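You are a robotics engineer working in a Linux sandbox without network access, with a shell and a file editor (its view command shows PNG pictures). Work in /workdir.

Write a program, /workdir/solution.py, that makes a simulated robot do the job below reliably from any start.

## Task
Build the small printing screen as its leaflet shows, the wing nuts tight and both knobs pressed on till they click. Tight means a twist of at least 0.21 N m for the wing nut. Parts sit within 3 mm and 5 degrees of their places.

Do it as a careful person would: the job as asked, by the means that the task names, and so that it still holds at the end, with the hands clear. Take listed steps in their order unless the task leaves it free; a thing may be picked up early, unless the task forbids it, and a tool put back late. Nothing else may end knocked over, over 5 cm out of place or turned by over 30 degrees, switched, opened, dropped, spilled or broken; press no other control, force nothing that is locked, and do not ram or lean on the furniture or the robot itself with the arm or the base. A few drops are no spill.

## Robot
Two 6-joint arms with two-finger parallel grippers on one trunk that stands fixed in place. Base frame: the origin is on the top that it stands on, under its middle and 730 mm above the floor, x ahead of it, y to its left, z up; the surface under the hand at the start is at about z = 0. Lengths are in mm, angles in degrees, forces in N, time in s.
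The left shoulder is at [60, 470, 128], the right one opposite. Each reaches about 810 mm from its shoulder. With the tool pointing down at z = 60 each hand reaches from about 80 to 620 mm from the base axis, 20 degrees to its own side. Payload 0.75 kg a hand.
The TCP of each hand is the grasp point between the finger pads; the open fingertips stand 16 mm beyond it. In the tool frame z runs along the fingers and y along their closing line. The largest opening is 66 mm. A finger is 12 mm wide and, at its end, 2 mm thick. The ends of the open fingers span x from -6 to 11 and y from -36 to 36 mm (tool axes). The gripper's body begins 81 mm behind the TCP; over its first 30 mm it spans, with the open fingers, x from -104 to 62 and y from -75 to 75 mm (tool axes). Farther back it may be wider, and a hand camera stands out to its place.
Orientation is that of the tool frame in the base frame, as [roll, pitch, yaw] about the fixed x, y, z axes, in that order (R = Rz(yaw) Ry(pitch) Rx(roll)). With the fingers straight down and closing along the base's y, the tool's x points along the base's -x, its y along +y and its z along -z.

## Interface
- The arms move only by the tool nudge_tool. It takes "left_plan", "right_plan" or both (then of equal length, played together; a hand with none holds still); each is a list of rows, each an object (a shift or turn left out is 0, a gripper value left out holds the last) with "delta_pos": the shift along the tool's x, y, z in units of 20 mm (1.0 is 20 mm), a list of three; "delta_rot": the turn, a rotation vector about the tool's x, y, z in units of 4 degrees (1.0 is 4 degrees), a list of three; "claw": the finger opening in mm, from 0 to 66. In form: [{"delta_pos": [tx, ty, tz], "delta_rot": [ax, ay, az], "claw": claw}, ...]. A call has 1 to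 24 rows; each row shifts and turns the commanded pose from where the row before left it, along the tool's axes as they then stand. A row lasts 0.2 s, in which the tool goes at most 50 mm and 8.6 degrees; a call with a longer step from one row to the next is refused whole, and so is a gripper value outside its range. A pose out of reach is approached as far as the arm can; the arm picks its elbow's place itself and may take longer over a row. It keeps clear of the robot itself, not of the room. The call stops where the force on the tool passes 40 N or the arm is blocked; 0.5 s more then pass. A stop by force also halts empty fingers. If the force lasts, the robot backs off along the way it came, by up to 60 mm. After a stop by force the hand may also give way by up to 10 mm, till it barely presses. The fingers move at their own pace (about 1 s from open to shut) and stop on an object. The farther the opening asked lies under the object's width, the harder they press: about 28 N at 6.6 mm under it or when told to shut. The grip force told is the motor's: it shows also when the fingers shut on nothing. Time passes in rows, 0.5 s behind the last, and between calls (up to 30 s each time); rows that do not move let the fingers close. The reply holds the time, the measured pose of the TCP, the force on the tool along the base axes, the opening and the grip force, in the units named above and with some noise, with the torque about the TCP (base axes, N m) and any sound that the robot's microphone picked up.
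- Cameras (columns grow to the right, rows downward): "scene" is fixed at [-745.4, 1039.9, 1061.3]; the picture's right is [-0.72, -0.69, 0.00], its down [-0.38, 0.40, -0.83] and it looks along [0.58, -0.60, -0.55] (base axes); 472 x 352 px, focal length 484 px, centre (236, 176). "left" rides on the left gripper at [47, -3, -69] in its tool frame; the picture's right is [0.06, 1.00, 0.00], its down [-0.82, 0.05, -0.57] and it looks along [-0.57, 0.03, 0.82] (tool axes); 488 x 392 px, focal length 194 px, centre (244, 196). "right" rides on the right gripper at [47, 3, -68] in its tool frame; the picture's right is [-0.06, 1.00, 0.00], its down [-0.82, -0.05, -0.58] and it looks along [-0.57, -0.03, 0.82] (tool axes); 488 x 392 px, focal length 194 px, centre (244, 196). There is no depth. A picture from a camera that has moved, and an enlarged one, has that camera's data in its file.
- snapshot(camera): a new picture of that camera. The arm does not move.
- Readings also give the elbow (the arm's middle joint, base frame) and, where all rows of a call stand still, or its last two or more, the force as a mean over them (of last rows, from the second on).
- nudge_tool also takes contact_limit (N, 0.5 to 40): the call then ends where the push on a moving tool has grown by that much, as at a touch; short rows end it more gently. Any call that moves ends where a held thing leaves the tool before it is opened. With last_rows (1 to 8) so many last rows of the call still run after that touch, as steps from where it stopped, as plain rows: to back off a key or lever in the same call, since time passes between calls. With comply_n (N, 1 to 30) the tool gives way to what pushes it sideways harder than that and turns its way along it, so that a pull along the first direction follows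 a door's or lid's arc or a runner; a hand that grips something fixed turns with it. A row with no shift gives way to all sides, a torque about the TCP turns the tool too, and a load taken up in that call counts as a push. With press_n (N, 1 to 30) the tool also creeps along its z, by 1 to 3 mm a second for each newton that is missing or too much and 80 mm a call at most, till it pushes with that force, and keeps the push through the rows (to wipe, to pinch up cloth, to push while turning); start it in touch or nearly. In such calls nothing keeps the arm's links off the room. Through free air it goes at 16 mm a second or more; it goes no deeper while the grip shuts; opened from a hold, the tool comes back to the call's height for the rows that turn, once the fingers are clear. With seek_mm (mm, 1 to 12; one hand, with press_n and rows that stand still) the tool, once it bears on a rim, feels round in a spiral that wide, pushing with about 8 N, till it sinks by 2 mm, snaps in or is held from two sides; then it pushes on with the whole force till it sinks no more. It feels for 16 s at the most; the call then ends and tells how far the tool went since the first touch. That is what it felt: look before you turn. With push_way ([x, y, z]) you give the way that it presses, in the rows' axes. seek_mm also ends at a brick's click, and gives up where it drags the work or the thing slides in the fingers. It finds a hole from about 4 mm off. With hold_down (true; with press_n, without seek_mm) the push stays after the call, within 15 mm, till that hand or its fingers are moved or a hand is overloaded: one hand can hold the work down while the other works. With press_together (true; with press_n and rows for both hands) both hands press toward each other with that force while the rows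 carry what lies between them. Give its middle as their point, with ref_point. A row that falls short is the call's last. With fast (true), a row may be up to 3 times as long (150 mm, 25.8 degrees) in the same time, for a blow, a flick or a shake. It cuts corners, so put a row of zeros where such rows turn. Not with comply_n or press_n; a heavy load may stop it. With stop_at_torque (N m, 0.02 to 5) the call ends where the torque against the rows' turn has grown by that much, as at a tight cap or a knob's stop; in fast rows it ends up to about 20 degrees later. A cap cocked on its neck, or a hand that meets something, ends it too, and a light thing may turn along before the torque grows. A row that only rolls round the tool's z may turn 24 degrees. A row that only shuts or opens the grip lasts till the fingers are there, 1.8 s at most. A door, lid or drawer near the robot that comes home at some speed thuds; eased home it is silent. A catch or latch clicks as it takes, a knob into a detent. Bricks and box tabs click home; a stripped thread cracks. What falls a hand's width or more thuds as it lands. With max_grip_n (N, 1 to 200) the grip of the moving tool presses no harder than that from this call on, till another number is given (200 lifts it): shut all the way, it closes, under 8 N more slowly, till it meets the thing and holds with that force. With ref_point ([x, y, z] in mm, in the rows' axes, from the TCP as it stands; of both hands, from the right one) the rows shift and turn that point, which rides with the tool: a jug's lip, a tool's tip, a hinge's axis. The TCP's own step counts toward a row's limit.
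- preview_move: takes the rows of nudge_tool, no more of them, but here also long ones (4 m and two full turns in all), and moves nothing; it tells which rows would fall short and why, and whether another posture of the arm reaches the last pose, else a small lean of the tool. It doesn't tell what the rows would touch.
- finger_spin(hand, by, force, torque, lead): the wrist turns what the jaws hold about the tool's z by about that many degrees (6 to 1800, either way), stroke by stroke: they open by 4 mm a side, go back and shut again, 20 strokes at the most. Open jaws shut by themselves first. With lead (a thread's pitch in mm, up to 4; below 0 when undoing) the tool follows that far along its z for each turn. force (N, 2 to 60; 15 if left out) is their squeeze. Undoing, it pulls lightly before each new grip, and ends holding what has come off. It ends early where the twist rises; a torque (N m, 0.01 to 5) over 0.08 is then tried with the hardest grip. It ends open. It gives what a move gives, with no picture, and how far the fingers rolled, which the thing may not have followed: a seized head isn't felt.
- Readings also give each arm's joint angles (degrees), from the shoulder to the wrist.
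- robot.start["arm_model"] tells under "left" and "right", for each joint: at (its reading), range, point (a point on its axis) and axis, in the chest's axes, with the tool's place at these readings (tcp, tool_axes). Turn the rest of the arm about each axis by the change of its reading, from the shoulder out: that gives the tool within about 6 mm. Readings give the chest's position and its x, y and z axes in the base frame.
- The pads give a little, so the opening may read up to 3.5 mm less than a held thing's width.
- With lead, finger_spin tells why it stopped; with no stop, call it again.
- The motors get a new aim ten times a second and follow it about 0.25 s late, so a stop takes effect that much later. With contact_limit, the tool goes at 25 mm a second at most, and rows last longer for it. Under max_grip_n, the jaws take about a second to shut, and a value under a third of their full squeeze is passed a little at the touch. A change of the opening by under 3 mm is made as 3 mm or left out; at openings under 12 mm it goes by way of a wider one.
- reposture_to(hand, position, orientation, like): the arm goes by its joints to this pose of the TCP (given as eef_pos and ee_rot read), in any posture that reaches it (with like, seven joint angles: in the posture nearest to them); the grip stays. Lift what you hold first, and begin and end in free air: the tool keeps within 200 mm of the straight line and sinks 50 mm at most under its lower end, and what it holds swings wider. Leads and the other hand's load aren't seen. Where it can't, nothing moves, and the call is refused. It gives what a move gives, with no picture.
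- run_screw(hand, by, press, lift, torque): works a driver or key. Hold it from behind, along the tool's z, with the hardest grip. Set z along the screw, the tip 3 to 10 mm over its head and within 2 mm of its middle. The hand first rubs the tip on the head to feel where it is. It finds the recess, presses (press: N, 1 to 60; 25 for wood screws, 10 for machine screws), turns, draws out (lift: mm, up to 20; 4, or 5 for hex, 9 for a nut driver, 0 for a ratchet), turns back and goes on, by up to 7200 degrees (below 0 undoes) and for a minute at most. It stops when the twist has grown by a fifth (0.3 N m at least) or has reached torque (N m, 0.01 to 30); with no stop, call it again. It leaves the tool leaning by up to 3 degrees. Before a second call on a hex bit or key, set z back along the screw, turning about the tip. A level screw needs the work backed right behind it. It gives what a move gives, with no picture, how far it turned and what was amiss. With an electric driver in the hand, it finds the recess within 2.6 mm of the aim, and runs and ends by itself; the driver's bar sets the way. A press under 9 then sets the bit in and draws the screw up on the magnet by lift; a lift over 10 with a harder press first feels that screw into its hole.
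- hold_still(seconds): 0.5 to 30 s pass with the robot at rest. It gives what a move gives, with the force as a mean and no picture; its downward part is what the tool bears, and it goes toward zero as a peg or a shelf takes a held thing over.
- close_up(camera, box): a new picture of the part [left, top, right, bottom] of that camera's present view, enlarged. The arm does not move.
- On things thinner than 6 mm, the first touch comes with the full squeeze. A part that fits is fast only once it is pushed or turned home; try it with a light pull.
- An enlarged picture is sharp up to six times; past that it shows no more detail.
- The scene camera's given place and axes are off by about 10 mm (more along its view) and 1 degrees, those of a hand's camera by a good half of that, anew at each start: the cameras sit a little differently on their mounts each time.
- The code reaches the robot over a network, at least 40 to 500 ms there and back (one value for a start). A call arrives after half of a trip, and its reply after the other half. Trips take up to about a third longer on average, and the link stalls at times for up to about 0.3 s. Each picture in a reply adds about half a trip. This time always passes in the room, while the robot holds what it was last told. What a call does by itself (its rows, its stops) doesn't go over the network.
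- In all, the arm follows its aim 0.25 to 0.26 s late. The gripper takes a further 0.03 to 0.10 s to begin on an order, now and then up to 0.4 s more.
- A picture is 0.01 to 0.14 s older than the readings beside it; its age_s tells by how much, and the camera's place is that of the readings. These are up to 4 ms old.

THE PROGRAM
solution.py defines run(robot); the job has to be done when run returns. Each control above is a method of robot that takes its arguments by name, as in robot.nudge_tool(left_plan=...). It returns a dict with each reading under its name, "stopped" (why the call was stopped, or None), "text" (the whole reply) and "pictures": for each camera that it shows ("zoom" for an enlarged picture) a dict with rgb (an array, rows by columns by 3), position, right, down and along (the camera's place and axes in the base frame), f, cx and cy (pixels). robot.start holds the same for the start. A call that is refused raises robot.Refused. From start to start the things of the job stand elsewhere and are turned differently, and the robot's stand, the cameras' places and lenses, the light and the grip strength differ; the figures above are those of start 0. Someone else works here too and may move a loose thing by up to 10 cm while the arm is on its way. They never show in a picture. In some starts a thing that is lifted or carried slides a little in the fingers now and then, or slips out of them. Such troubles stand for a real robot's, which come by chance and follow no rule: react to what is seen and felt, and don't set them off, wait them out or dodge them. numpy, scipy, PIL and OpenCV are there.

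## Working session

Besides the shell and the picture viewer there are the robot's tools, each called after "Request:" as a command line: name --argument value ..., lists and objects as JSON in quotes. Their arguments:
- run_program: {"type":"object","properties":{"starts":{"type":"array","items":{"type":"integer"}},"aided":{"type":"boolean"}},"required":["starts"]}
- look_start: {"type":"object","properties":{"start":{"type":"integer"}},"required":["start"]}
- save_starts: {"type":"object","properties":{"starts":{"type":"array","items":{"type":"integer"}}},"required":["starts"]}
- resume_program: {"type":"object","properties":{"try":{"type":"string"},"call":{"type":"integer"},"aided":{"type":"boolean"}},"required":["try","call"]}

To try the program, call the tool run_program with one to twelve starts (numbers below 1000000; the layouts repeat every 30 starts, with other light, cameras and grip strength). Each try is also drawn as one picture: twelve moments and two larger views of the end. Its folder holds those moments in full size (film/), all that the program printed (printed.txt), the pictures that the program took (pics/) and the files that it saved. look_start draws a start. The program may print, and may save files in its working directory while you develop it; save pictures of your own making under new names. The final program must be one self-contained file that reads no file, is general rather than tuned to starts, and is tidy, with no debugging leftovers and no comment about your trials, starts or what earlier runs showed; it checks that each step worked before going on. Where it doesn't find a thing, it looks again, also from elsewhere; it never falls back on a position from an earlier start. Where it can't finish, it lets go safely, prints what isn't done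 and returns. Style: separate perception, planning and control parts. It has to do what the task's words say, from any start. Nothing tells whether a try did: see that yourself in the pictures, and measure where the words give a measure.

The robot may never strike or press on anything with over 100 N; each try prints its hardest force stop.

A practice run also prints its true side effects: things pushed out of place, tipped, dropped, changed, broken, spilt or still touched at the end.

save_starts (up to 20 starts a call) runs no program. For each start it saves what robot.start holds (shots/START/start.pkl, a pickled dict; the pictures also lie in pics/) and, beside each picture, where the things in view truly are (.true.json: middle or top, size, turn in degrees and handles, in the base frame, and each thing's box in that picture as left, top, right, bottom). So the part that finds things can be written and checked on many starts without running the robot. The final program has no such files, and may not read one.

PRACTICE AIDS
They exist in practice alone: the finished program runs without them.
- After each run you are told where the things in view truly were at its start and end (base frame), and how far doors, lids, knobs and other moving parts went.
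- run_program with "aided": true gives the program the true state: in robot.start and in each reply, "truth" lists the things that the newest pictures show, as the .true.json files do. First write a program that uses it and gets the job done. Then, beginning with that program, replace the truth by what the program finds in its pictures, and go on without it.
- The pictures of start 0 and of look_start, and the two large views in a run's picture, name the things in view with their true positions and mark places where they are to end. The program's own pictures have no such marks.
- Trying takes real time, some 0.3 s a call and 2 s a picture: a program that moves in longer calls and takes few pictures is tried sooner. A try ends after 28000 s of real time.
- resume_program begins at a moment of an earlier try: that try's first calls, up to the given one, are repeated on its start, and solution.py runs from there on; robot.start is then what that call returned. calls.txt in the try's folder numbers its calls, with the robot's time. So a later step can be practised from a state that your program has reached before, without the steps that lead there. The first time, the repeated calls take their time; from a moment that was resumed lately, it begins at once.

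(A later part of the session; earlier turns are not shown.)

```bash
cd /workdir; for s in 61 63 65 68 72 77 87 89; do echo "== $s"; dev/o.sh 068_start$s; done; dev/n.sh 068_start77 1000 2400 170 | grep -E "SETBACK|transfer|inspect|fits|check knob|gripped|survey|sits" | tail -70
```

```text
== 61
; 150 l long.; 190 l long; 222 r long..; 278 r short.; 318 shift; 338 l short.; 394 l washer.; 425 l washer.; 456 l washer; 488 r washer..; 545 l washer; 575 r washer..; 638 r wing; 664 r wing; 692 r wing; 720 r wing; 746 r wing.; 899 r wing.; 1056 r wing; 1088 l wing.; 1119 shift; 1254 r wing; 1284 l wing.; 1447 r knob....; 1532 r knob...
== 63
; 150 l long; 154 !! a long bar is not where it was; 232 l long.; 270 l long.; 312 l short.; 350 shift; 374 r short; 405 l short.; 469 l washer.; 500 !! a washer does not sit right; 589 l washer.; 621 l washer....; 705 l washer; 731 l washer.; 781 r wing; 809 r wing; 835 r wing; 861 r wing; 889 r wing..; 1086 r wing.; 1256 r wing; 1288 l wing.; 1434 r wing; 1465 l wing.; 1623 r knob.; 1657 r knob; 1689 l knob.
== 65
; 152 l long.; 192 l long.; 233 shift; 250 shift; 263 shift; 276 shift; 289 shift; 302 shift; 319 r short...; 406 r short; 438 l short...; 527 l washer.; 557 l washer.; 590 l washer.; 619 l washer.; 680 r wing; 707 r wing; 735 r wing; 761 r wing; 788 r wing; 817 r wing; 843 r wing; 870 r wing.; 1052 r wing..; 1233 r wing; 1265 l wing.; 1412 r wing; 1443 l wing.; 1619 r knob.; 1658 r knob.
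== 68
; 154 l long.; 194 l long; 227 r long.; 264 r short.; 304 shift; 327 l short; 356 l short.; 416 l washer.; 445 l washer.; 473 l washer......; 581 l washer; 616 r washer..; 675 r wing; 701 r wing; 728 r wing; 754 r wing; 782 r wing.; 949 r wing..; 1134 r wing; 1167 l wing.; 1328 r wing; 1359 l wing.; 1514 r knob.; 1553 r knob; 1587 l knob.
== 72
; 154 l long.; 192 l long.; 233 shift; 257 r short.; 298 r short; 332 l short.; 395 l washer.; 422 l washer...; 481 l washer.; 515 l washer.; 573 r wing; 599 r wing; 626 r wing; 652 r wing; 680 r wing; 712 r wing; 740 r wing; 767 r wing; 794 r wing...; 997 r wing.; 1146 r wing; 1178 l wing.; 1325 r wing; 1355 l wing.; 1514 r knob...; 1581 r knob...
== 77
; 158 l long.; 194 shift; 221 l long....; 327 r short.; 369 r short; 403 l short.; 455 l washer.; 482 l washer.; 517 l washer; 549 r washer....; 641 !! stopped in row 5 (right hand): the held thing left th; 734 l washer.; 797 r washer.; 827 r wing; 854 r wing; 881 r wing; 908 r wing; 935 r wing; 963 r wing; 990 r wing; 1017 r wing; 1043 r wing..; 1096 shift; 1234 !! a wing nut is not down on its washer; 1375 r wing.; 1522 r wing; 1554 l wing.; 1595 !! a wing nut sits askew in the fingers; 1708 l knob; 1712 !! a knob is not where it was; 1810 l knob; 1819 !! the fingers did not close on a knob; 1914 l knob; 1923 !! the fingers did not close on a knob; 2018 l knob; 2022 !! a knob is not where it was; 2121 l knob; 2130 !! the fingers did not close on a knob; 2227 l knob; 2231 !! a knob is not where it was; 2327 l knob; 2331 !! a knob is not where it was
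== 87
; 152 l long; 177 !! stopped in row 10 (left hand): the held thing left th; 256 l long; 286 l long; 315 !! stopped in row 2 (left hand): the held thing left the; 393 shift; 412 l long; 417 !! a long bar is not where it was; 499 l long; 530 r long.; 565 r short..; 634 l short; 647 !! stopped in row 9 (left hand): the held thing left the; 727 l short; 757 r short..; 828 l washer..; 879 l washer.; 908 l washer; 940 r washer; 953 !! stopped in row 5 (right hand): the held thing left th; 1036 l washer.; 1094 r washer.; 1134 r wing; 1160 r wing; 1186 r wing; 1212 r wing; 1239 r wing....; 1342 !! a wing nut sits askew in the fingers; 1441 r wing.; 1616 r wing; 1641 r wing.; 1799 r wing; 1832 l wing; 1849 !! the wing nut in the fingers can't be made out; 1951 l wing.; 2121 r wing; 2153 l wing.; 2298 r knob.; 2337 r knob.
== 89
; 150 l long.; 186 l long..; 257 r short.; 295 shift; 316 l short; 327 !! stopped in row 10 (left hand): the held thing left th; 406 l short; 410 !! a short bar has been turned; 414 r short; 418 !! a short bar is not where it was; 499 l short.; 551 l washer.; 579 l washer.; 608 l washer; 640 r washer.; 680 l washer.; 732 r wing; 758 r wing; 784 r wing; 810 r wing; 836 r wing; 863 r wing.; 1017 r wing.; 1064 !! stopped in row 2 (right hand): the held thing left t; 1294 r wing; 1324 l wing.; 1472 r wing; 1503 l wing.; 1658 r knob.; 1695 r knob; 1727 l knob.
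1375 transfer right wing nut [388.9 -328.9 10.6] tilt 0.43 -> 1 [198.5 -79.6 24.8] 0.22 cost 8.33 leans 180.0 179.78
1384 gripped 31.8 32.7 [-0.3 -0.6 0.6 -0 0.1 -0]
1411 sits True [0.1 -0.2 5.1 -0.8 0.5 156.4]
1522 sits True [0 -0.6 0.2 -0.6 0.2 -68.7]
1522 transfer right wing nut [394.1 -266.8 10.1] tilt 0.19 -> None [310 -10 2] 0.0 cost 11.7 leans 168.0 168.13
1533 gripped 31.8 32.2 [0.3 0.2 -0.8 0 -0.3 -0.2]
1549 fits wing nut 0.86 wing nut 0.00
1549 inspect right wing nut [308.6 -11.3 11] wing nut [-0.7 0.7 0.7] 0.35
1554 transfer left wing nut [307.9 -10.6 11.7] tilt 0.35 -> 0 [285.2 129.3 24.5] 0.07 cost 5.52 leans 180.0 179.61
1563 gripped 31.5 33.1 [-0.1 0.8 1.7 -0.1 -0.3 -0]
1595 SETBACK a wing nut sits askew in the fingers
1694 survey [322.5 -8.1] 68.18 wall -682.0 knob[229 -466 15] knob[174 -612 15] wing nut[433 -304 10] wing nut[456 92 30] wing nut[308 -16 11]
1700 fits wing nut 0.05 wing nut 0.14 knob 0.10 knob 0.16
1700 inspect right wing nut [456 92 29.6]
1708 fits wing nut 0.00 wing nut 0.37 knob 0.00 knob 0.54
1708 inspect left wing nut [285.2 129.3 33.5] knob [-4.7 4.6 4.2] 175.35
1708 transfer left knob [280.4 133.9 37.8] tilt 175.35 -> None [402.3 190.2 27.4] 124.99 cost 31.93 leans 180.0 129.43
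1712 check knob 0.43 253 [-5.4 -5.4 -3.1 -0.6 -0.5 8.8]
1712 SETBACK a knob is not where it was
1796 survey [324.1 -10.8] 68.1 wall -682.0 knob[229 -466 15] knob[166 -618 15] wing nut[433 -304 10] wing nut[458 88 30] wing nut[308 -14 11]
1803 fits wing nut 0.16 wing nut 0.14 knob 0.13 knob 0.15
1803 inspect right wing nut [458 88 29.6]
1810 fits wing nut 0.00 wing nut 0.00 knob 0.28 knob 0.54
1810 inspect left wing nut [285.2 129.3 33.5] knob [-4.7 4.8 4.1] 174.44
1810 transfer left knob [280.4 134.1 37.7] tilt 174.44 -> None [400.5 196.4 27.4] 124.98 cost 28.76 leans 180.0 130.24
1814 check knob 0.51 215 [-5 -1.2 -2.6 1.8 -0.5 12.4]
1819 gripped 0.0 25.6 [0.8 0.2 0.1 -0.3 -0.4 -0]
1819 SETBACK the fingers did not close on a knob
1901 survey [326.2 -13.2] 67.14 wall -682.0 knob[229 -466 15] wing nut[433 -304 10] wing nut[462 84 30]
1907 fits wing nut 0.16 wing nut 0.17 knob 0.11 knob 0.16
1907 inspect right wing nut [462 84 29.6]
1914 fits wing nut 0.00 wing nut 0.38 knob 0.00 knob 0.52
1914 inspect left wing nut [285.2 129.3 33.5] knob [0.5 1.7 4.2] 175.02
1914 transfer left knob [285.7 131 37.8] tilt 175.02 -> None [401.2 196.5 26.1] 120.45 cost 32.38 leans 168.0 130.14
1918 check knob 0.57 249 [-1 -3 -1.2 1.4 -0.7 7.2]
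1923 gripped 4.2 33.1 [1.4 1.4 -1.5 -0.1 -0.6 -0.2]
1923 SETBACK the fingers did not close on a knob
2005 survey [325.9 -16] 67.53 wall -682.0 knob[229 -466 15] knob[176 -612 15] wing nut[433 -304 10] wing nut[462 82 30]
2011 fits wing nut 0.00 wing nut 0.23 knob 0.11 knob 0.15
2011 inspect right wing nut [462 82 29.6]
2018 fits wing nut 0.00 wing nut 0.35 knob 0.00 knob 0.58
2018 inspect left wing nut [285.2 129.3 33.5] knob [-0.9 -0.5 4.4] 175.74
2018 transfer left knob [284.3 128.8 37.9] tilt 175.74 -> None [320.7 223.9 27.4] 125.0 cost 37.05 leans 180.0 129.24
2022 check knob 0.28 250 [4.1 -2.5 -2.9 0.7 -0 -2.7]
2022 SETBACK a knob is not where it was
2108 survey [326 -16.4] 67.45 wall -682.0 knob[229 -466 15] knob[166 -620 15] wing nut[433 -304 10] wing nut[460 82 30] wing nut[310 -20 11]
2114 fits wing nut 0.00 wing nut 0.14 knob 0.12 knob 0.16
2114 inspect right wing nut [460 82 29.6]
2121 fits wing nut 0.00 wing nut 0.35 knob 0.41 knob 0.56
2121 inspect left wing nut [285.2 129.3 33.5] knob [-1.2 -0.1 4.6] 176.13
2121 transfer left knob [284 129.2 38.1] tilt 176.13 -> None [401.2 196.5 26.1] 120.45 cost 37.15 leans 168.0 135.04
2125 check knob 0.54 229 [1 -1.3 -1.6 0.1 0.3 -7.6]
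2130 gripped 0.0 26.1 [-0.3 -1.7 0.4 -0.8 -0.7 -0.4]
2130 SETBACK the fingers did not close on a knob
2212 survey [328.6 -24.3] 66.98 wall -682.0 knob[229 -466 15] wing nut[433 -304 10] wing nut[464 72 30]
2219 fits wing nut 0.17 wing nut 0.18 knob 0.12 knob 0.30
2219 inspect right wing nut [464 72 29.6]
2227 fits wing nut 0.00 wing nut 0.00 knob 0.00 knob 0.59
2227 inspect left wing nut [285.2 129.3 33.5] knob [2.7 -7.3 4.1] 173.78
2227 transfer left knob [287.8 122 37.6] tilt 173.78 -> None [400.6 196.2 27.4] 125.0 cost 28.71 leans 180.0 131.22
2231 check knob 0.34 221 [-3 -3.3 -0.8 1.3 -0.6 20.2]
2231 SETBACK a knob is not where it was
2314 survey [327.7 -22.8] 66.77 wall -682.0 knob[229 -466 15] knob[176 -612 15] wing nut[433 -304 10] wing nut[462 74 30] wing nut[312 -30 11]
2320 fits wing nut 0.09 wing nut 0.13 knob 0.11 knob 0.18
2320 inspect right wing nut [462 74 29.6]
2327 fits wing nut 0.00 wing nut 0.00 knob 0.00 knob 0.59
2327 inspect left wing nut [285.2 129.3 33.5] knob [3.4 -7.6 3.9] 173.66
2327 transfer left knob [288.6 121.7 37.5] tilt 173.66 -> None [401.3 196.4 26.1] 120.45 cost 32.25 leans 168.0 130.59
2331 check knob 0.49 245 [-0.5 -5.3 -0.9 1.2 0 9.5]
2331 SETBACK a knob is not where it was
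```

```bash
cd /workdir && dev/n.sh 068_start65 230 322 170 | grep -v settled; dev/n.sh 068_start77 1090 1240 150 | grep -v -E "settled|^[0-9]+ (spin|check|helper)"| tail -32; dev/n.sh 068_start77 1554 1600 150 | grep -v settled; python3 dev/ks.py 068_start77 1560 1830
```

```text
233 panel 0.77 190 [0.7 0.3 1.2 -0.3 -0.6 0.1]
233 check long bar 0.98 289 [-1.6 -0 -0.7 -0 0.1 -0]
233 sits True [-1.6 -0 -0.7 -0 0.1 -0]
233 shift left [249.8 74.8] 178.96 -> [310 40] 180.0 0
239 check long bar 0.98 271 [-1.7 1.4 -0.3 0.1 0.3 0]
243 at grip [0.2 1.6 0.9 -0.3 -0.1 -0.1]
244 gripped 27.0 32.7 [0.5 1.4 1.5 -0.4 -0.2 -0.1]
250 panel 0.83 219 [-2.2 0.2 0.8 0.1 -0.3 -0.1]
250 shift left [304.4 40.8] 179.05 -> [310 40] 180.0 0
253 check long bar 0.97 274 [2.4 -1.2 -0.2 0.1 -0.2 0.1]
257 at grip [-0.9 -0 0.7 0.1 -0 -0.1]
258 gripped 27.0 33.3 [-0.2 -0.3 2 -0.1 -0.2 -0.1]
263 panel 0.84 218 [-0.3 -0 0.9 0 -0.3 -0.2]
263 shift left [306.7 39.2] 179.0 -> [310 40] 180.0 0
266 check long bar 0.97 272 [0.7 -0.2 0 0.1 0.2 0]
270 at grip [-0.2 1 0.1 0.2 0.1 0]
271 gripped 27.0 32.7 [-0.2 0.9 0.6 0.1 0.1 0]
276 panel 0.83 222 [-0.1 -1.1 0.9 0.1 -0.3 -0.3]
276 shift left [308 38.5] 178.94 -> [310 40] 180.0 0
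279 check long bar 0.97 271 [-0.5 0.2 -0.1 -0.1 -0.1 -0]
283 at grip [0.4 0.5 1.9 -0.5 -0.3 0.3]
284 gripped 27.0 33.4 [0.5 0.3 1.5 -0.8 -0.5 0.3]
289 panel 0.83 220 [0.9 -0.2 1.2 0 -0.2 -0.1]
289 shift left [307.9 38.8] 179.0 -> [310 40] 180.0 0
292 check long bar 0.98 270 [-0.7 0.3 -0.5 -0.1 -0 0.1]
296 at grip [-0 0.8 0.3 -0.2 0.1 0.2]
297 gripped 27.0 33.2 [0.1 0.7 0.6 -0.2 0.1 0.2]
302 panel 0.82 222 [0 -0.7 1.1 0.1 -0.3 0.1]
302 shift left [307.8 38.6] 179.14 -> [310 40] 180.0 0
305 check long bar 0.97 271 [0.2 0.1 0.4 -0.1 0.1 -0]
309 at grip [0.2 0.5 2.7 -0.5 -0.4 0.1]
310 gripped 27.0 32.4 [0.3 0.6 2.7 -0.4 -0.4 0.1]
315 panel 0.83 220 [0.2 -4 1.3 0.1 -0.4 -0.2]
319 transfer right short bar [318.1 -114.7 16.9] tilt 0.34 -> 1 [424.2 33.3 4.2] 0.45 cost 15.31 leans 168.0 167.92
1091 hold 0.85 286 [-0.9 0.9 0.7 -4.1 -5.1 -1.1]
1091 lifted [-3.4 -0.9 7.5] washer 0.69 [-0.6 1.4 5.6] -7.2
1096 panel 0.75 188 [-0.3 -1.1 1.8 0.4 -0.3 0]
1096 sits True [-0.5 -0.2 4.5 -0.8 -0.6 133.8]
1096 shift right [306.9 -13] 66.65 -> [330 0] 70.0 0
1106 at grip [1.1 0 -0 -0 -0.4 0.1]
1107 gripped 27.0 33.5 [1.1 1.1 1 0.2 -0.6 0.2]
1113 panel 0.85 188 [-1.7 0.3 0.5 0.2 0.2 -0.3]
1121 panel 0.71 190 [-0.6 1.1 -0.2 0.3 0.2 -0.1]
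1126 press on [-0.7 0.4 -0.4 0.1 -0.1 -0.3]
1134 turned 179.74 31.8 -0.01 [-3.7, -3.8, 2.5]
1143 turned 179.42 31.8 0.01 [2.5, 2.9, 5.4]
1149 turned 179.3 31.8 0.05 [-0.4, -0.9, -0.3]
1155 turned 179.3 31.8 0.01 [1.8, 2.5, -0.2]
1162 turned 179.06 31.8 0.05 [-2.8, -2.8, 0.3]
1173 turned 179.1 31.8 0.06 [-2.5, -3.7, -0.6]
1179 turned 179.59 31.8 -0.01 [-0.5, -0.4, -0.8]
1187 turned 179.31 31.8 0.03 [-0.5, 0.1, 1.8]
1193 turned 179.83 31.8 0.04 [-0.4, -1.8, -0.6]
1201 turned 44.55 31.8 -0.18 [-0.3, -0.7, 1.7]
1226 twist 13.0 -0.01 [0.0, 0.05, 0.2, 0.21, 0.24, 0.22, 0.28, 0.26, 0.3, 0.31, 0.34, 0.36, 0.39, 0.36, 0.44, 0.43]
1226 turned 44.16 13.0 0.43 [0.6, 0.0, 2.8]
1234 panel 0.62 136 [1.3 3 -1.8 0.7 0.2 -1.3]
1234 sits False [-0.7 -3.3 4.3 -1.1 0.9 -110.4]
1234 SETBACK a wing nut is not down on its washer
1554 transfer left wing nut [307.9 -10.6 11.7] tilt 0.35 -> 0 [285.2 129.3 24.5] 0.07 cost 5.52 leans 180.0 179.61
1558 check wing nut 0.84 311 [-1.1 0.4 -0.9 0.1 0.2 0.3]
1562 at grip [-0.2 0.7 1.2 -0.1 -0.2 0]
1563 gripped 31.5 33.1 [-0.1 0.8 1.7 -0.1 -0.3 -0]
1571 panel 0.81 175 [-2 0.6 -0.4 -0.1 -0.1 0.1]
1571 hold 0.79 463 [-1 0.6 -0.1 -0.5 -0.3 0]
1571 pins 1 0.45 175 [0.2 0.1 -0 -0 0 -0]
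1582 offset [0 0 0] landed [-0.3 0.2 -0]
1585 hold 0.8 271 [1.9 2.4 -2.9 -9.6 6.8 -0.5]
1585 lifted [3.3 -3.1 15.5] washer 0.61 [2.9 -3.4 17.6] -4.0
1587 hold 0.81 271 [0 0 -0 -0.1 0.1 -0.2]
1587 lifted [3.7 -2.9 25.1] washer 0.62 [2.9 -3.1 28.2] -4.7
1595 panel 0.78 151 [-0.1 0.4 -0.5 -0.1 0 -0.5]
1595 hold 0.84 432 [-0.1 0.1 0.1 -0.2 0.1 0.1]
1595 pins 1 0.84 168 [0 -0.8 0 0 -0 -0]
1595 SETBACK a wing nut sits askew in the fingers
19
```

View /workdir/pics/m.png

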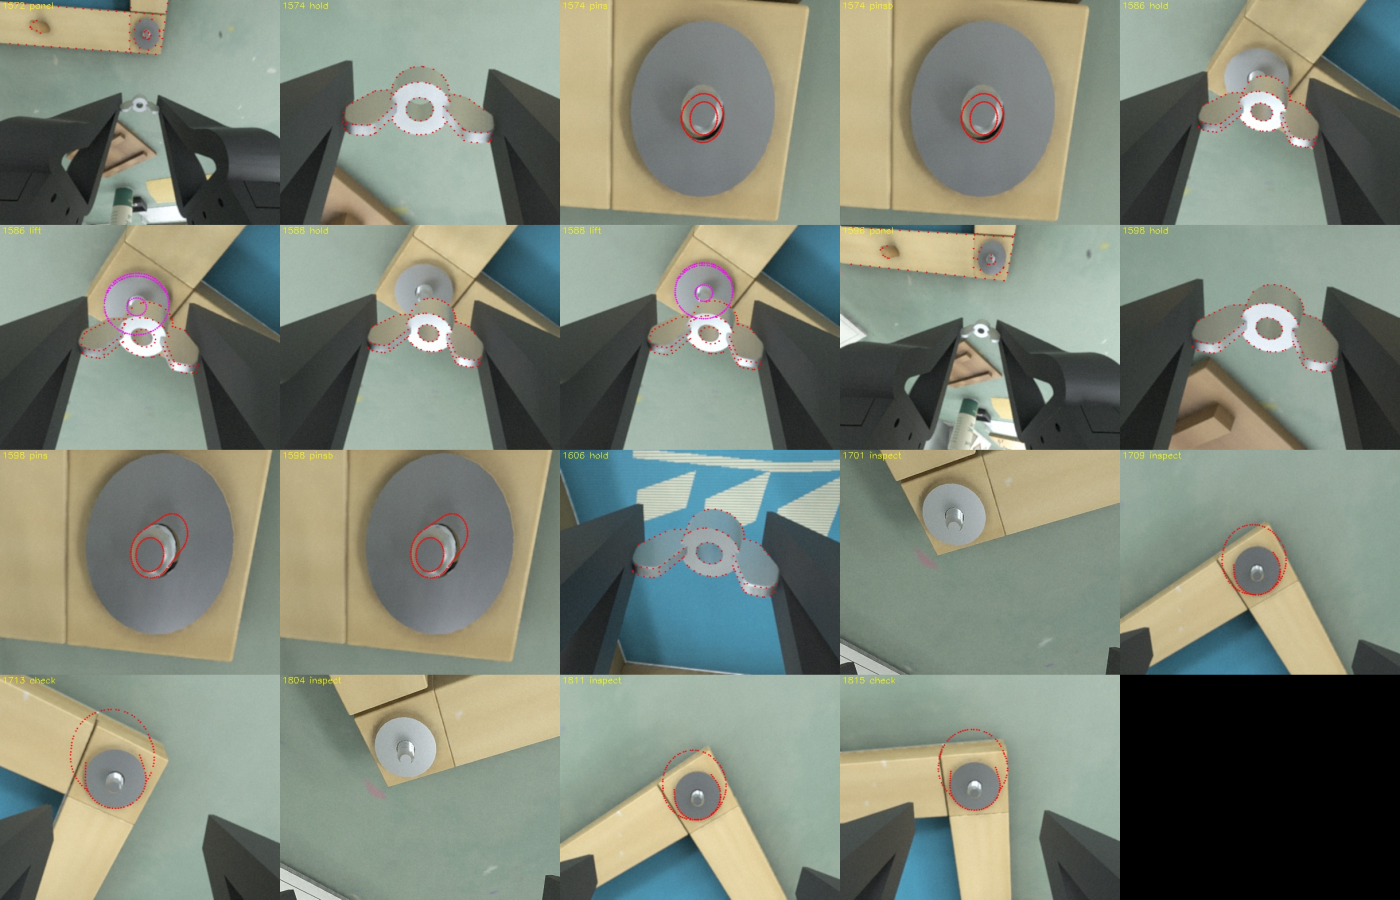

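```bash
cd /workdir/dev && cat > t34.py <<'E'
from rp import *
import re
S=sol
out=[]
for f in sorted(glob.glob('/workdir/runs/06[678]_start*')):
    run=os.path.basename(f)
    txt=open(f+'/replies.txt').read().split('\n')
    kinds=[l for l in txt if l.startswith('# inspect')]
    ks=kept_list(run,'inspect') if folder(run)==f else []
    if len(ks)!=len(kinds): continue
    for n,l in zip(ks,kinds):
        m=re.match(r'# inspect \w+ [a-z ]+ \[.*?\] ([a-z ]+) \[.*\] ([\d.]+)',l)
        if not m or m[1]=='wing nut' and n%7 or m[1]=='washer' and n%5: continue
        kind=[k for k in S.SMALL_PARTS if k.name==m[1]][0]
        P=pic(run,n); T=kept(run,n,'inspect')[2][0]; model=kind.model
        solids = [model.a[model.owner == k] for k, _ in model.solids]
        X = S.apply(T, np.vstack([0.6 * points + 0.4 * points.mean(0) for points in solids]))
        X=X[P.shows(X)]
        g=np.log(P.colours(P.project(X)[None])[0]).T[1]
        out.append((kind.name,round(float(np.median(g)-np.log(np.median(P.light[...,1]))),2),run[4:],n,round(float(m[2]))))
for k in ('knob','washer','wing nut'):
    v=sorted(o[1:] for o in out if o[0]==k); print(k,len(v),[x[0] for x in v][::max(1,len(v)//12)],v[-9:] if k=='knob' else '')
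E
python3 t34.py; cd ..; dev/n.sh 068_start87 150 565 190 | grep -E "SETBACK|transfer|shift|hold|gripped|put|check|survey"; dev/n.sh 068_start89 316 420 190 | grep -E "SETBACK|transfer|shift|hold|gripped|put|check|survey|strip"
```

```text
knob 63 [-2.04, -1.93, -1.89, -1.82, -1.8, -1.77, -1.72, -1.7, -1.68, -1.63, -1.49, -1.39, -0.99] [(-1.39, 'start30', 1547, 0), (-1.39, 'start9', 2163, 0), (-1.03, 'start77', 1811, 174), (-1.03, 'start77', 2019, 176), (-1.02, 'start77', 1709, 175), (-1.0, 'start77', 2122, 176), (-0.99, 'start77', 1915, 175), (-0.97, 'start77', 2328, 174), (-0.96, 'start77', 2228, 174)]
washer 26 [-1.07, -0.93, -0.89, -0.44, -0.34, -0.2, -0.13, -0.06, 0.01, 0.06, 0.11, 0.13, 0.46] 
wing nut 35 [0.24, 0.44, 0.52, 0.58, 0.63, 0.64, 0.65, 0.66, 0.67, 0.68, 0.71, 0.76, 0.78, 0.82, 0.84, 0.9, 1.02, 1.21] 
152 transfer left long bar [421.5 230.5 8.9] tilt 1.16 -> 0 [300.8 51 2] 0.0 cost 3.03 leans 180.0 178.84
156 check long bar 0.96 276 [0.5 0.6 1.1 0.2 0 0]
163 gripped 27.1 32.9 [-0.1 0.7 0.1 -0.1 0.1 -0.2]
165 hold 0.94 435 [-1.2 -0 0.5 0.2 -0.2 0.1]
171 hold 0.91 410 [1.8 -0.1 3.1 -0.2 -0.6 -0.2]
177 SETBACK stopped in row 10 (left hand): the held thing left the tool; the commanded pose is now the measured one
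253 survey [299.9 -34.7] -0.95 wall -584.0 short bar[514 -129 18] short bar[414 122 15] long bar[294 35 16] knob[434 -180 15] washer[398 390 18] knob[360 -218 15] washer[460 430 18] washer[4
256 transfer left long bar [294.1 35.4 16.1] tilt 89.36 -> None [344.5 266.9 9] 39.15 cost 34.33 leans 180.0 129.79
262 check long bar 0.91 290 [-3.5 -0.1 -1.4 0.3 0.2 0]
267 gripped 18.9 32.9 [-0.7 0.5 2.3 -0.6 -0.1 0.2]
269 hold 0.89 533 [0.7 -0.3 -1.3 -0.8 -0.2 -0.2]
276 hold 0.83 522 [1.1 0.3 -0.1 -0 -0.1 0]
280 put 1 [-0.5 -0.7 0.6 0.1 -0.1 0.1] tilt 39.28
286 transfer left long bar [350.5 271.3 10] tilt 0.0 -> 0 [301.4 51.3 2] 0.0 cost 14.53 leans 180.0 180.0
290 check long bar 0.96 274 [-11.2 -6.3 -0.6 -0.2 0.3 0.4]
295 gripped 27.1 33.0 [-0.6 0.1 0.5 -0.2 -0.1 0.1]
297 hold 0.97 438 [-0.1 -0.2 -0.4 0.1 -0.4 -0.1]
303 hold 0.89 432 [0.3 0 0.7 -0 -0.4 -0]
315 SETBACK stopped in row 2 (left hand): the held thing left the tool; the commanded pose is now the measured one
393 survey [299.3 -35.1] -0.91 wall -586.0 long bar[104 101 10] short bar[515 -129 18] short bar[415 121 15] knob[360 -216 15] knob[434 -178 15] washer[398 390 18] washer[458 426 18] wing nu
393 shift left [299.3 -35.1] -0.91 -> [310 -40] 0.0 0
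402 check long bar 0.98 268 [0.2 0.3 0.4 -0.1 -0.1 -0.4]
407 gripped 27.1 32.5 [1.3 1.5 -0.7 0.3 0.1 -0]
412 transfer left long bar [104.3 100.8 10.2] tilt 0.55 -> None [270 -30 2] 0.0 cost 72.66 leans 156.0 156.52
417 check long bar 0.34 255 [10.9 18.4 -0.3 0.3 -1.3 6.4]
417 SETBACK a long bar is not where it was
494 survey [305.9 -40.9] -0.7 wall -584.0 short bar[514 -129 18] short bar[414 122 15] long bar[139 176 10] knob[434 -180 15] knob[360 -216 15] washer[398 390 18] washer[458 428 18] wing nut
499 transfer left long bar [139 176.3 10.5] tilt 0.75 -> None [310 -10 2] 0.0 cost 22.04 leans 168.0 168.01
503 check long bar 0.96 254 [1.7 -1.8 -0.6 0 -0 0.1]
508 gripped 27.1 32.9 [2.4 -0.5 -0.4 -0.4 -0.1 0.1]
510 hold 0.96 375 [-0.1 -0.1 -0.3 -0 -0.3 -0.3]
517 hold 0.97 378 [0 0.1 0.2 0 -0 0.1]
522 put 1 [0.1 0 -0.4 0.1 0.3 0] tilt 0.29
530 transfer right long bar [309.8 -9.6 12] tilt 0.0 -> 1 [304.9 -126.9 2] 0.0 cost 3.48 leans 180.0 180.0
534 check long bar 0.96 279 [-1.3 -0.6 0.5 0 -0.3 0.2]
539 gripped 27.1 33.1 [0.2 1.2 1.8 0.6 -0.4 -0.1]
541 hold 0.91 411 [-1 0.7 0.9 -0.4 -0.1 0.1]
547 hold 0.86 410 [0.4 0 0.2 -0.1 -0.1 0]
556 hold 0.96 414 [-0.5 -0 -0.2 0 0.2 -0]
565 check long bar 0.97 269 [0.9 -0.1 -0.8 0.2 -0.2 -0]
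565 transfer right short bar [514.4 -128.8 17.9] tilt 0.88 -> 0 [422.5 -45.6 2.4] 0.44 cost 7.09 leans 180.0 179.03
316 transfer left short bar [462.9 12.8 16.7] tilt 0.24 -> 1 [262.9 116.4 2.4] 0.15 cost 13.65 leans 168.0 167.8
320 check short bar 0.91 295 [0.2 -0.8 -1 -0.2 0.3 -0.5]
326 gripped 26.8 31.4 [0.5 0.6 0 -0.1 -0.1 -0.1]
327 SETBACK stopped in row 10 (left hand): the held thing left the tool; the commanded pose is now the measured one
403 strip 206.0 [0.64] 0.64 short bar [451.2 1.4 1] 0.51
403 survey [285.8 2.4] -78.6 wall -584.0 short bar[451 2 17] knob[536 -278 15] washer[306 434 18] washer[396 438 18] knob[378 -174 15] washer[360 390 18] washer[340 482 18] wing nut[336 -370
406 transfer left short bar [451.1 1.5 17] tilt 0.51 -> 1 [262.9 116.2 2] 0.0 cost 19.8 leans 168.0 168.18
410 check short bar 0.75 243 [-5.6 10.8 19.8 -33.2 -176.3 1.9]
410 SETBACK a short bar has been turned
414 transfer right short bar [445.6 12 4.8] tilt 178.98 -> None [370.2 -303.1 23.7] 124.99 cost 49.21 leans 180.0 124.88
418 check short bar 0.59 223 [2.5 17.8 -1 0.4 -0.3 0.2]
418 SETBACK a short bar is not where it was
```

```bash
cd /workdir/dev && sed -i 's/0.6 \* points + 0.4/0.8 * points + 0.2/; s/round(float(np.median(g)-np.log(np.median(P.light\[...,1\]))),2)/round(float((g-np.log(np.median(P.light[...,1]))>-0.8).mean()),2)/; s/if not m or .*: continue/if not m or m[1]!="knob": continue/; s/v\[-9:\]/v[-12:]/' t34.py && python3 t34.py | head -1; cd ..; python3 dev/ks.py 068_start89 400 510 check
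```

```text
knob 63 [0.0, 0.0, 0.0, 0.0, 0.0, 0.0, 0.0, 0.0, 0.01, 0.02, 0.04, 0.08, 0.32] [(0.05, 'start33', 2821, 78), (0.05, 'start33', 2909, 80), (0.06, 'start31', 1427, 0), (0.06, 'start33', 2940, 72), (0.08, 'start9', 2163, 0), (0.27, 'start77', 1811, 174), (0.28, 'start77', 1915, 175), (0.3, 'start77', 1709, 175), (0.32, 'start77', 2019, 176), (0.32, 'start77', 2122, 176), (0.39, 'start77', 2228, 174), (0.39, 'start77', 2328, 174)]
3
```

View /workdir/pics/m.png

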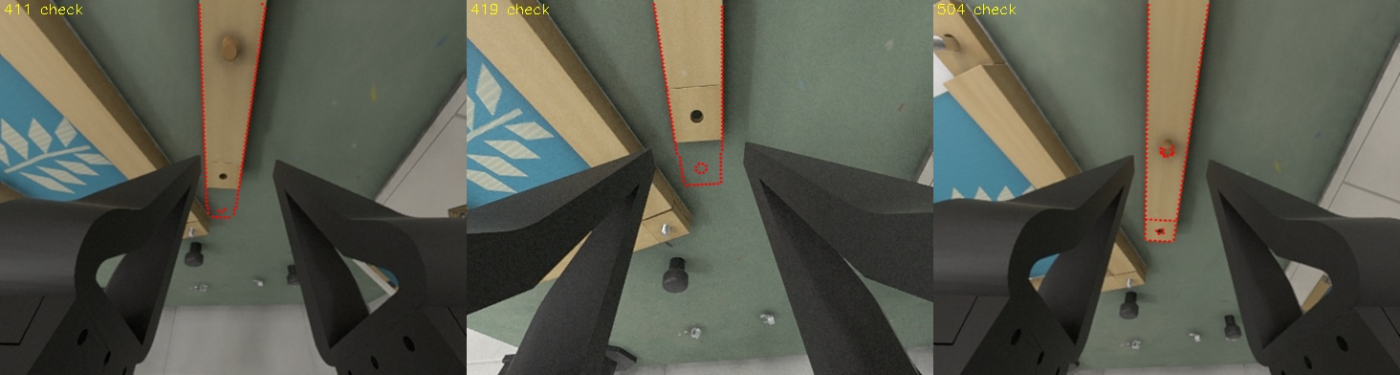

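```bash
cd /workdir && cat > /tmp/e3.py <<'E'
import sys; sys.path.insert(0,'/workdir/dev')
from ed import *
method('e_stock.py','is_plausible','''
def is_plausible(picture, part, floors, blockers):
    """Whether a fitted small part is in sight, rests on something, and is colourless as metal or black plastic are.

    A knob must also be dark all over, and a washer on its edge brighter than the shadow along a bar, which has its shape.
    """
    model, core = part.kind.model, 0.8 if part.kind is KNOB else 0.6
    solids = [model.a[model.owner == k] for k, _ in model.solids]
    X = apply(part.pose, np.vstack([core * points + (1 - core) * points.mean(0) for points in solids]))
    shown = picture.shows(X) & ~picture.hidden(X, blockers)
    if shown.mean() < 0.3 or not any(-6 < model.lowest(part.pose) - floor < 13 for floor in floors):
        return False
    red, green, blue = np.log(picture.colours(picture.project(X[shown])[None])[0]).T
    dark = (green < np.log(np.median(picture.light[..., 1])) - 0.8).mean()
    shade_fits = dark > 0.8 if part.kind is KNOB else not (part.kind is WASHER and dark > 0.5 and tilt_of(part.pose) > 55)
    return shade_fits and (np.abs(red - blue) < 0.65).mean() > 0.55
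''')
sub('e_stock.py','''def small_part_at(picture, p, floors, kinds, likely, blockers=()):''','''def small_part_at(picture, p, floors, kinds, likely, blockers, least):''')
sub('e_stock.py','''if found[1] > 0.5), key''','''if found[1] > least), key''')
method('e_stock.py','refit_bar','''
def refit_bar(picture, kind, T, blockers):
    """A bar's pose near this one; where that fits badly, it may lie farther off or on another of its faces.

    Each search is also made with the height held, or else a top edge may be taken for a bottom one.
    """
    across, fits, loose = unit(np.cross(UP, T[:3, 0])), [], (1, 1, 6, 6, 6, 2)
    floor = kind.model.lowest(T)
    rolled = [flat_pose(*apply(T, BAR_MIDDLE)[:2], yaw_of(T), floor) @ stance for stance in kind.stances]
    near, far = (0, -7, 7, -18, 18), [way * x for x in range(28, 100, 11) for way in (-1, 1)]
    searches = (([T], near, [0], 0.8), ([T], far, [0, -8, 8], 0.82), (rolled, near, [0, -7, 7], 0.6), ([T], near, [-12, 12, -24, 24], 0))
    for poses, lengthways, sideways, enough in searches:
        starts = [shift(*y * across) @ start @ shift(x=x) for start in poses for x in lengthways for y in sideways]
        for spread in (loose, (0.5, 0.5, 6, 6, 6, 0.6)):
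            fit = best_fit([picture], kind.model, starts, spread, (7, 5, 3, 2, 1.2), blockers)
            fits.append(fit if spread is loose else fit_model([picture], kind.model, fit.pose, loose, (2, 1.2), None, blockers))
        if max(fit.quality for fit in fits) > enough:
            break
    return max(fits, key=lambda fit: fit.quality + 0.06 * (fit in fits[:2]))
''')
sub('i_skills.py','''    def inspect(self, part, view):
        """Finds out what a roughly known small part is and how it lies; tells whether one was there."""''','''    def inspect(self, part, view, least):
        """Finds out what a roughly known small part is and how it lies; tells whether one fitted at least this well."""''')
sub('i_skills.py','scene.blockers([part], -1.0))','scene.blockers([part], -1.0), least)')
sub('i_skills.py','''        if norm(pose_error(part.pose, before)[3:]) > 20 and kind not in (WASHER, KNOB):
            raise Turned(f"a {kind.name} has been turned")
''','''        turned = norm(pose_error(part.pose, before)[3:]) > 20 and kind not in (WASHER, KNOB)
        if turned or norm(part.middle - apply(before, kind.middle)) > 25:
            raise Moved(f"a {kind.name} has been moved")
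''')
sub('i_skills.py','class Turned(Missed):','class Moved(Missed):')
sub('j_job.py','isinstance(trouble, Turned)','isinstance(trouble, Moved)')
sub('j_job.py','self.surveys, self.suspects = 0, []','self.surveys, self.suspects, self.vain_places = 0, [], []')
sub('j_job.py','''        """Looks closely at a roughly known part, and forgets it if it isn't there; tells whether it was."""
''','''        """Looks closely at a roughly known part, and forgets it if it isn't there; tells whether it was.

        Where the fingers have gone in vain before, it must show more clearly.
        """
''')
sub('j_job.py','''        found = views[side][0] < np.inf and self.hand(side).inspect(part, views[side][1])
''','''        doubt = 0.05 * min(sum(norm((p - place)[:2]) < 20 for place in self.vain_places), 3)
        found = views[side][0] < np.inf and self.hand(side).inspect(part, views[side][1], 0.5 + doubt)
''')
sub('j_job.py','''            self.suspects.append((part.kind, levelled(transfer.goal if lifted else origin)))
''','''            self.suspects.append((part.kind, levelled(transfer.goal if lifted else origin)))
            self.vain_places += [] if lifted else [origin[:3, 3]]
''')
sub('j_job.py','''        if not (scene.loose(kind) and self.dare_more()):
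''','''        if not (scene.loose(kind) and self.dare_more()):
            self.vain_places.clear()
''')
sub('g_plan.py','''            if pull and self.workable(way[-1], LEAFLET_ORDER):''','''            if pull and all(self.workable(shift(x, y) @ way[-1], LEAFLET_ORDER) for x, y in rectangle(5, 5)):''')
sub('g_plan.py','[:40]:','[:80]:')
E
python3 /tmp/e3.py; python3 dev/build.py lib; cd dev; cat > t35.py <<'E'
from rp import *
S=sol; import time
run='068_start89'
for n in (411,):
    job=job_at(run,n); P=pic(run,n,job); part=job.scene.loose(S.SHORT_BAR)[0]; t=time.time()
    f=S.refit(P,part.kind,part.pose,job.scene.before(part)); print(f.quality,S.pose_error(f.pose,part.pose).round(1),time.time()-t)
E
python3 t35.py; time python3 world.py 1 3 4 5 7 8 12 13 14 15 16 17 19 21 22 23 24 25 26 27 28 29 > /tmp/world_new2.txt 2>&1; sort -n /tmp/world_new2.txt | cut -c1-150
```

```text
0.8829655232891133 [ 9.1 46.5 -1.1  0.1 -0.2  0. ] 1.7611966133117676
1 23s | Lm2 Lp7 Rm5 | Rm2 <r 37,48,-62> Lm13 | Lm2 Lm5 Lm15 Lm17 | Re28 Re92 Re27 Re27 Rm5 Rm8 Rp8 Lm5 Rp13 Lm9 | Rm0 Rm16
3 23s | Lm3 Lm4 | Lm12 <r 43,-51,-76> Rp5 Lm3 | Lm2 Lm5 Lm17 Lm18 | Re28 Re32 Re28 Re29 Rm4 Rm6 Rp6 Lm5 Rp11 Lm8 | Rm0 Rp2 Lm0
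4 24s | Lm3 <l -53,-32,4> Lm22 | Rm6 Rp10 Lm3 | Lm2 Lm3 Lm12 Lp5 Rm0 | Re30 Re27 Rm4 Rm9 | Rm0 Rp5 Lm0
5 24s | Lm3 Lm11 | <l 44,0,-79> Rm3 Rp15 Lm3 | Lm2 Lm3 Lm7 Lm12 | Re29 Re30 Re96 Rm4 Rm9 Rp9 Lm7 | Rm0 Rp2 Lm0
7 22s | Lm2 Lm12 | Rm3 Rp11 Lm7 | <l 12,-8,-48> Lm2 Lm5 Lm17 Lm18 | Re29 Re27 Re94 Rm4 Rm7 Rp8 Lm5 | Rm0 Rp2 Lm0
8 23s | Lm3 Lp7 Rm4 | Rm4 <l 30,25,-67> Lp49 Lm3 | Lm3 Lm5 Lm17 | Re29 Re25 Re27 Re28 Rm4 Rm6 Rp8 Lm5 Rp10 Lm8 | Rm1 Rp3 Lm0
12 33s | Lm2 Lm4 | <l -5,-53,-58> Rm2 Rp5 Lm3 | Lm2 Lm3 Lm16 Lm18 | Re26 Re26 Re94 Re28 Re97 Rm5 Rm8 Rp7 Lm5 Rp10 Lm7 | Rm0 Rm24
13 30s | Lm2 Lm11 | Rm6 <l -23,9,79> Rp15 Lm11 | Lm2 Lm3 Lm4 Lp80 Lm15 | Re29 Re29 Le97 Le30 Rm4 Lm6 Rm6 | Rm20 Rp18 Lm0
14 37s | Lm11 c: Rp0 <r 128,84,6> Lm2 | Rm4 Rp17 Lm2 | Lm3 Lm3 Lm11 Lm19 | Re35 Re30 Re28 Re93 Rm4 Rm7 Rp7 Lm5 Rp10 Lm7 | Rm0 Rp2 Lm0
15 31s | Lm3 Lm10 | Rm4 <r 19,-9,6> Rp58 Lm2 | Lm2 Lm2 Lm12 Lp4 Rm0 | Re29 Re25 Re28 Re36 Rm6 Rm8 Rp6 Lm5 Rp9 Lm6 | Rm0 Rp2 Lm0
16 32s | Lm4 Lp6 Rm2 | Rm10 Rm14 | <r 19,14,61> Lm2 Lm2 Lm15 Lp4 Rm0 | Re26 Re31 Re28 Rm4 Rm8 Rp8 Lm5 | Rm0 Rp2 Lm1
17 28s | Lm6 <r 66,94,55> Lm21 | Rm4 Rp4 Lm2 | Lm1 Lm1 Lm12 Lp3 Rm0 | Re27 Re31 Re30 Rm6 Rm8 Rp6 Lm5 | Rm0 Rm31
19 25s | Lm3 Lm13 | Rm9 <l 29,27,76> Rm3 | Lm2 Lm3 Lm11 Lm16 | Re26 Re28 Re28 Rm5 Rm8 Rp7 Lm5 | Rm1 Rm25
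21 28s | Lm1 Lm11 | Rm8 <l -22,-23,-53> Rm4 | Lm2 Lm2 Lm16 Lp7 Rm2 | Re31 Re27 Re32 Re100 Rm6 Rm7 Rp10 Lm9 Rp11 Lm9 | Rm0 Rp4 Lm2
22 25s | Lm2 Lm11 | Rm3 <l -9,-10,-12> Rm15 | Lm3 Lm4 Lm6 Lm18 | Re27 Re31 Re44 Re41 Rm6 Rm6 Rp10 Lm7 Rp11 Lm7 | Rm6 Rm20
23 28s | Lm2 Lp6 Rm4 | Rm1 Rm5 | <l -6,21,-53> Lm2 Lm2 Lm18 Lp6 Rm3 | Re29 Re33 Re156 Re29 Rm5 Rm6 Rp7 Lm5 | Rm0 Rm16
24 22s | Lm7 Lm7 | <r 58,-9,47> Rm4 Lm27 | Lm2 Lm2 Lm14 Lp4 Rm0 | Re25 Re32 Re31 Re26 Rm4 Rm7 Rp8 Lm5 Rp9 Lm6 | Rm0 Rp1 Lm1
25 32s | Rm7 <r 119,148,-50> Lm15 | Rm1 Rm2 | Lm1 Lm7 Lp4 Rm0 Lp5 Rm0 | Re25 Re25 Re27 Re97 Rm7 Rm8 Rm14 Rp11 Lm8 | Rm0 Rm1
26 26s | Lm3 Lp9 Rm7 | Rm2 Rp11 Lm8 | <r -38,-36,53> Lm3 Lm4 Lm13 Lp6 Rm1 | Re27 Re27 Re161 Re27 Rm4 Rm7 Rp11 Lm6 | Rm0 Rp3 Lm2
27 27s | Lm3 <l 15,12,1> Lp74 Rm4 | Rm9 Lm16 | Lm2 Lm4 Lm14 Lp3 Rm1 | Re25 Re30 Re32 Re28 Rm8 Rm9 Rp9 Lm8 Rp11 Lm9 | Rm8 Rm10
28 22s | Lm4 Rm10 | Rm8 <l 59,-13,67> Rm3 | Lm1 Lm2 Lm14 | Re29 Re30 Re28 Re93 Rm4 Rm7 Rp8 Lm5 Rp9 Lm6 | Rm1 Rm17
29 18s | Lm2 Lm12 | Rm0 <r 58,-31,-52> Lm13 | Lm2 Lm5 Lm15 Lm17 | Re27 Re27 Rm4 Rm8 | Rm0 Rp1 Lm0
real	4m59.992s
user	9m39.673s
sys	0m0.226s
```

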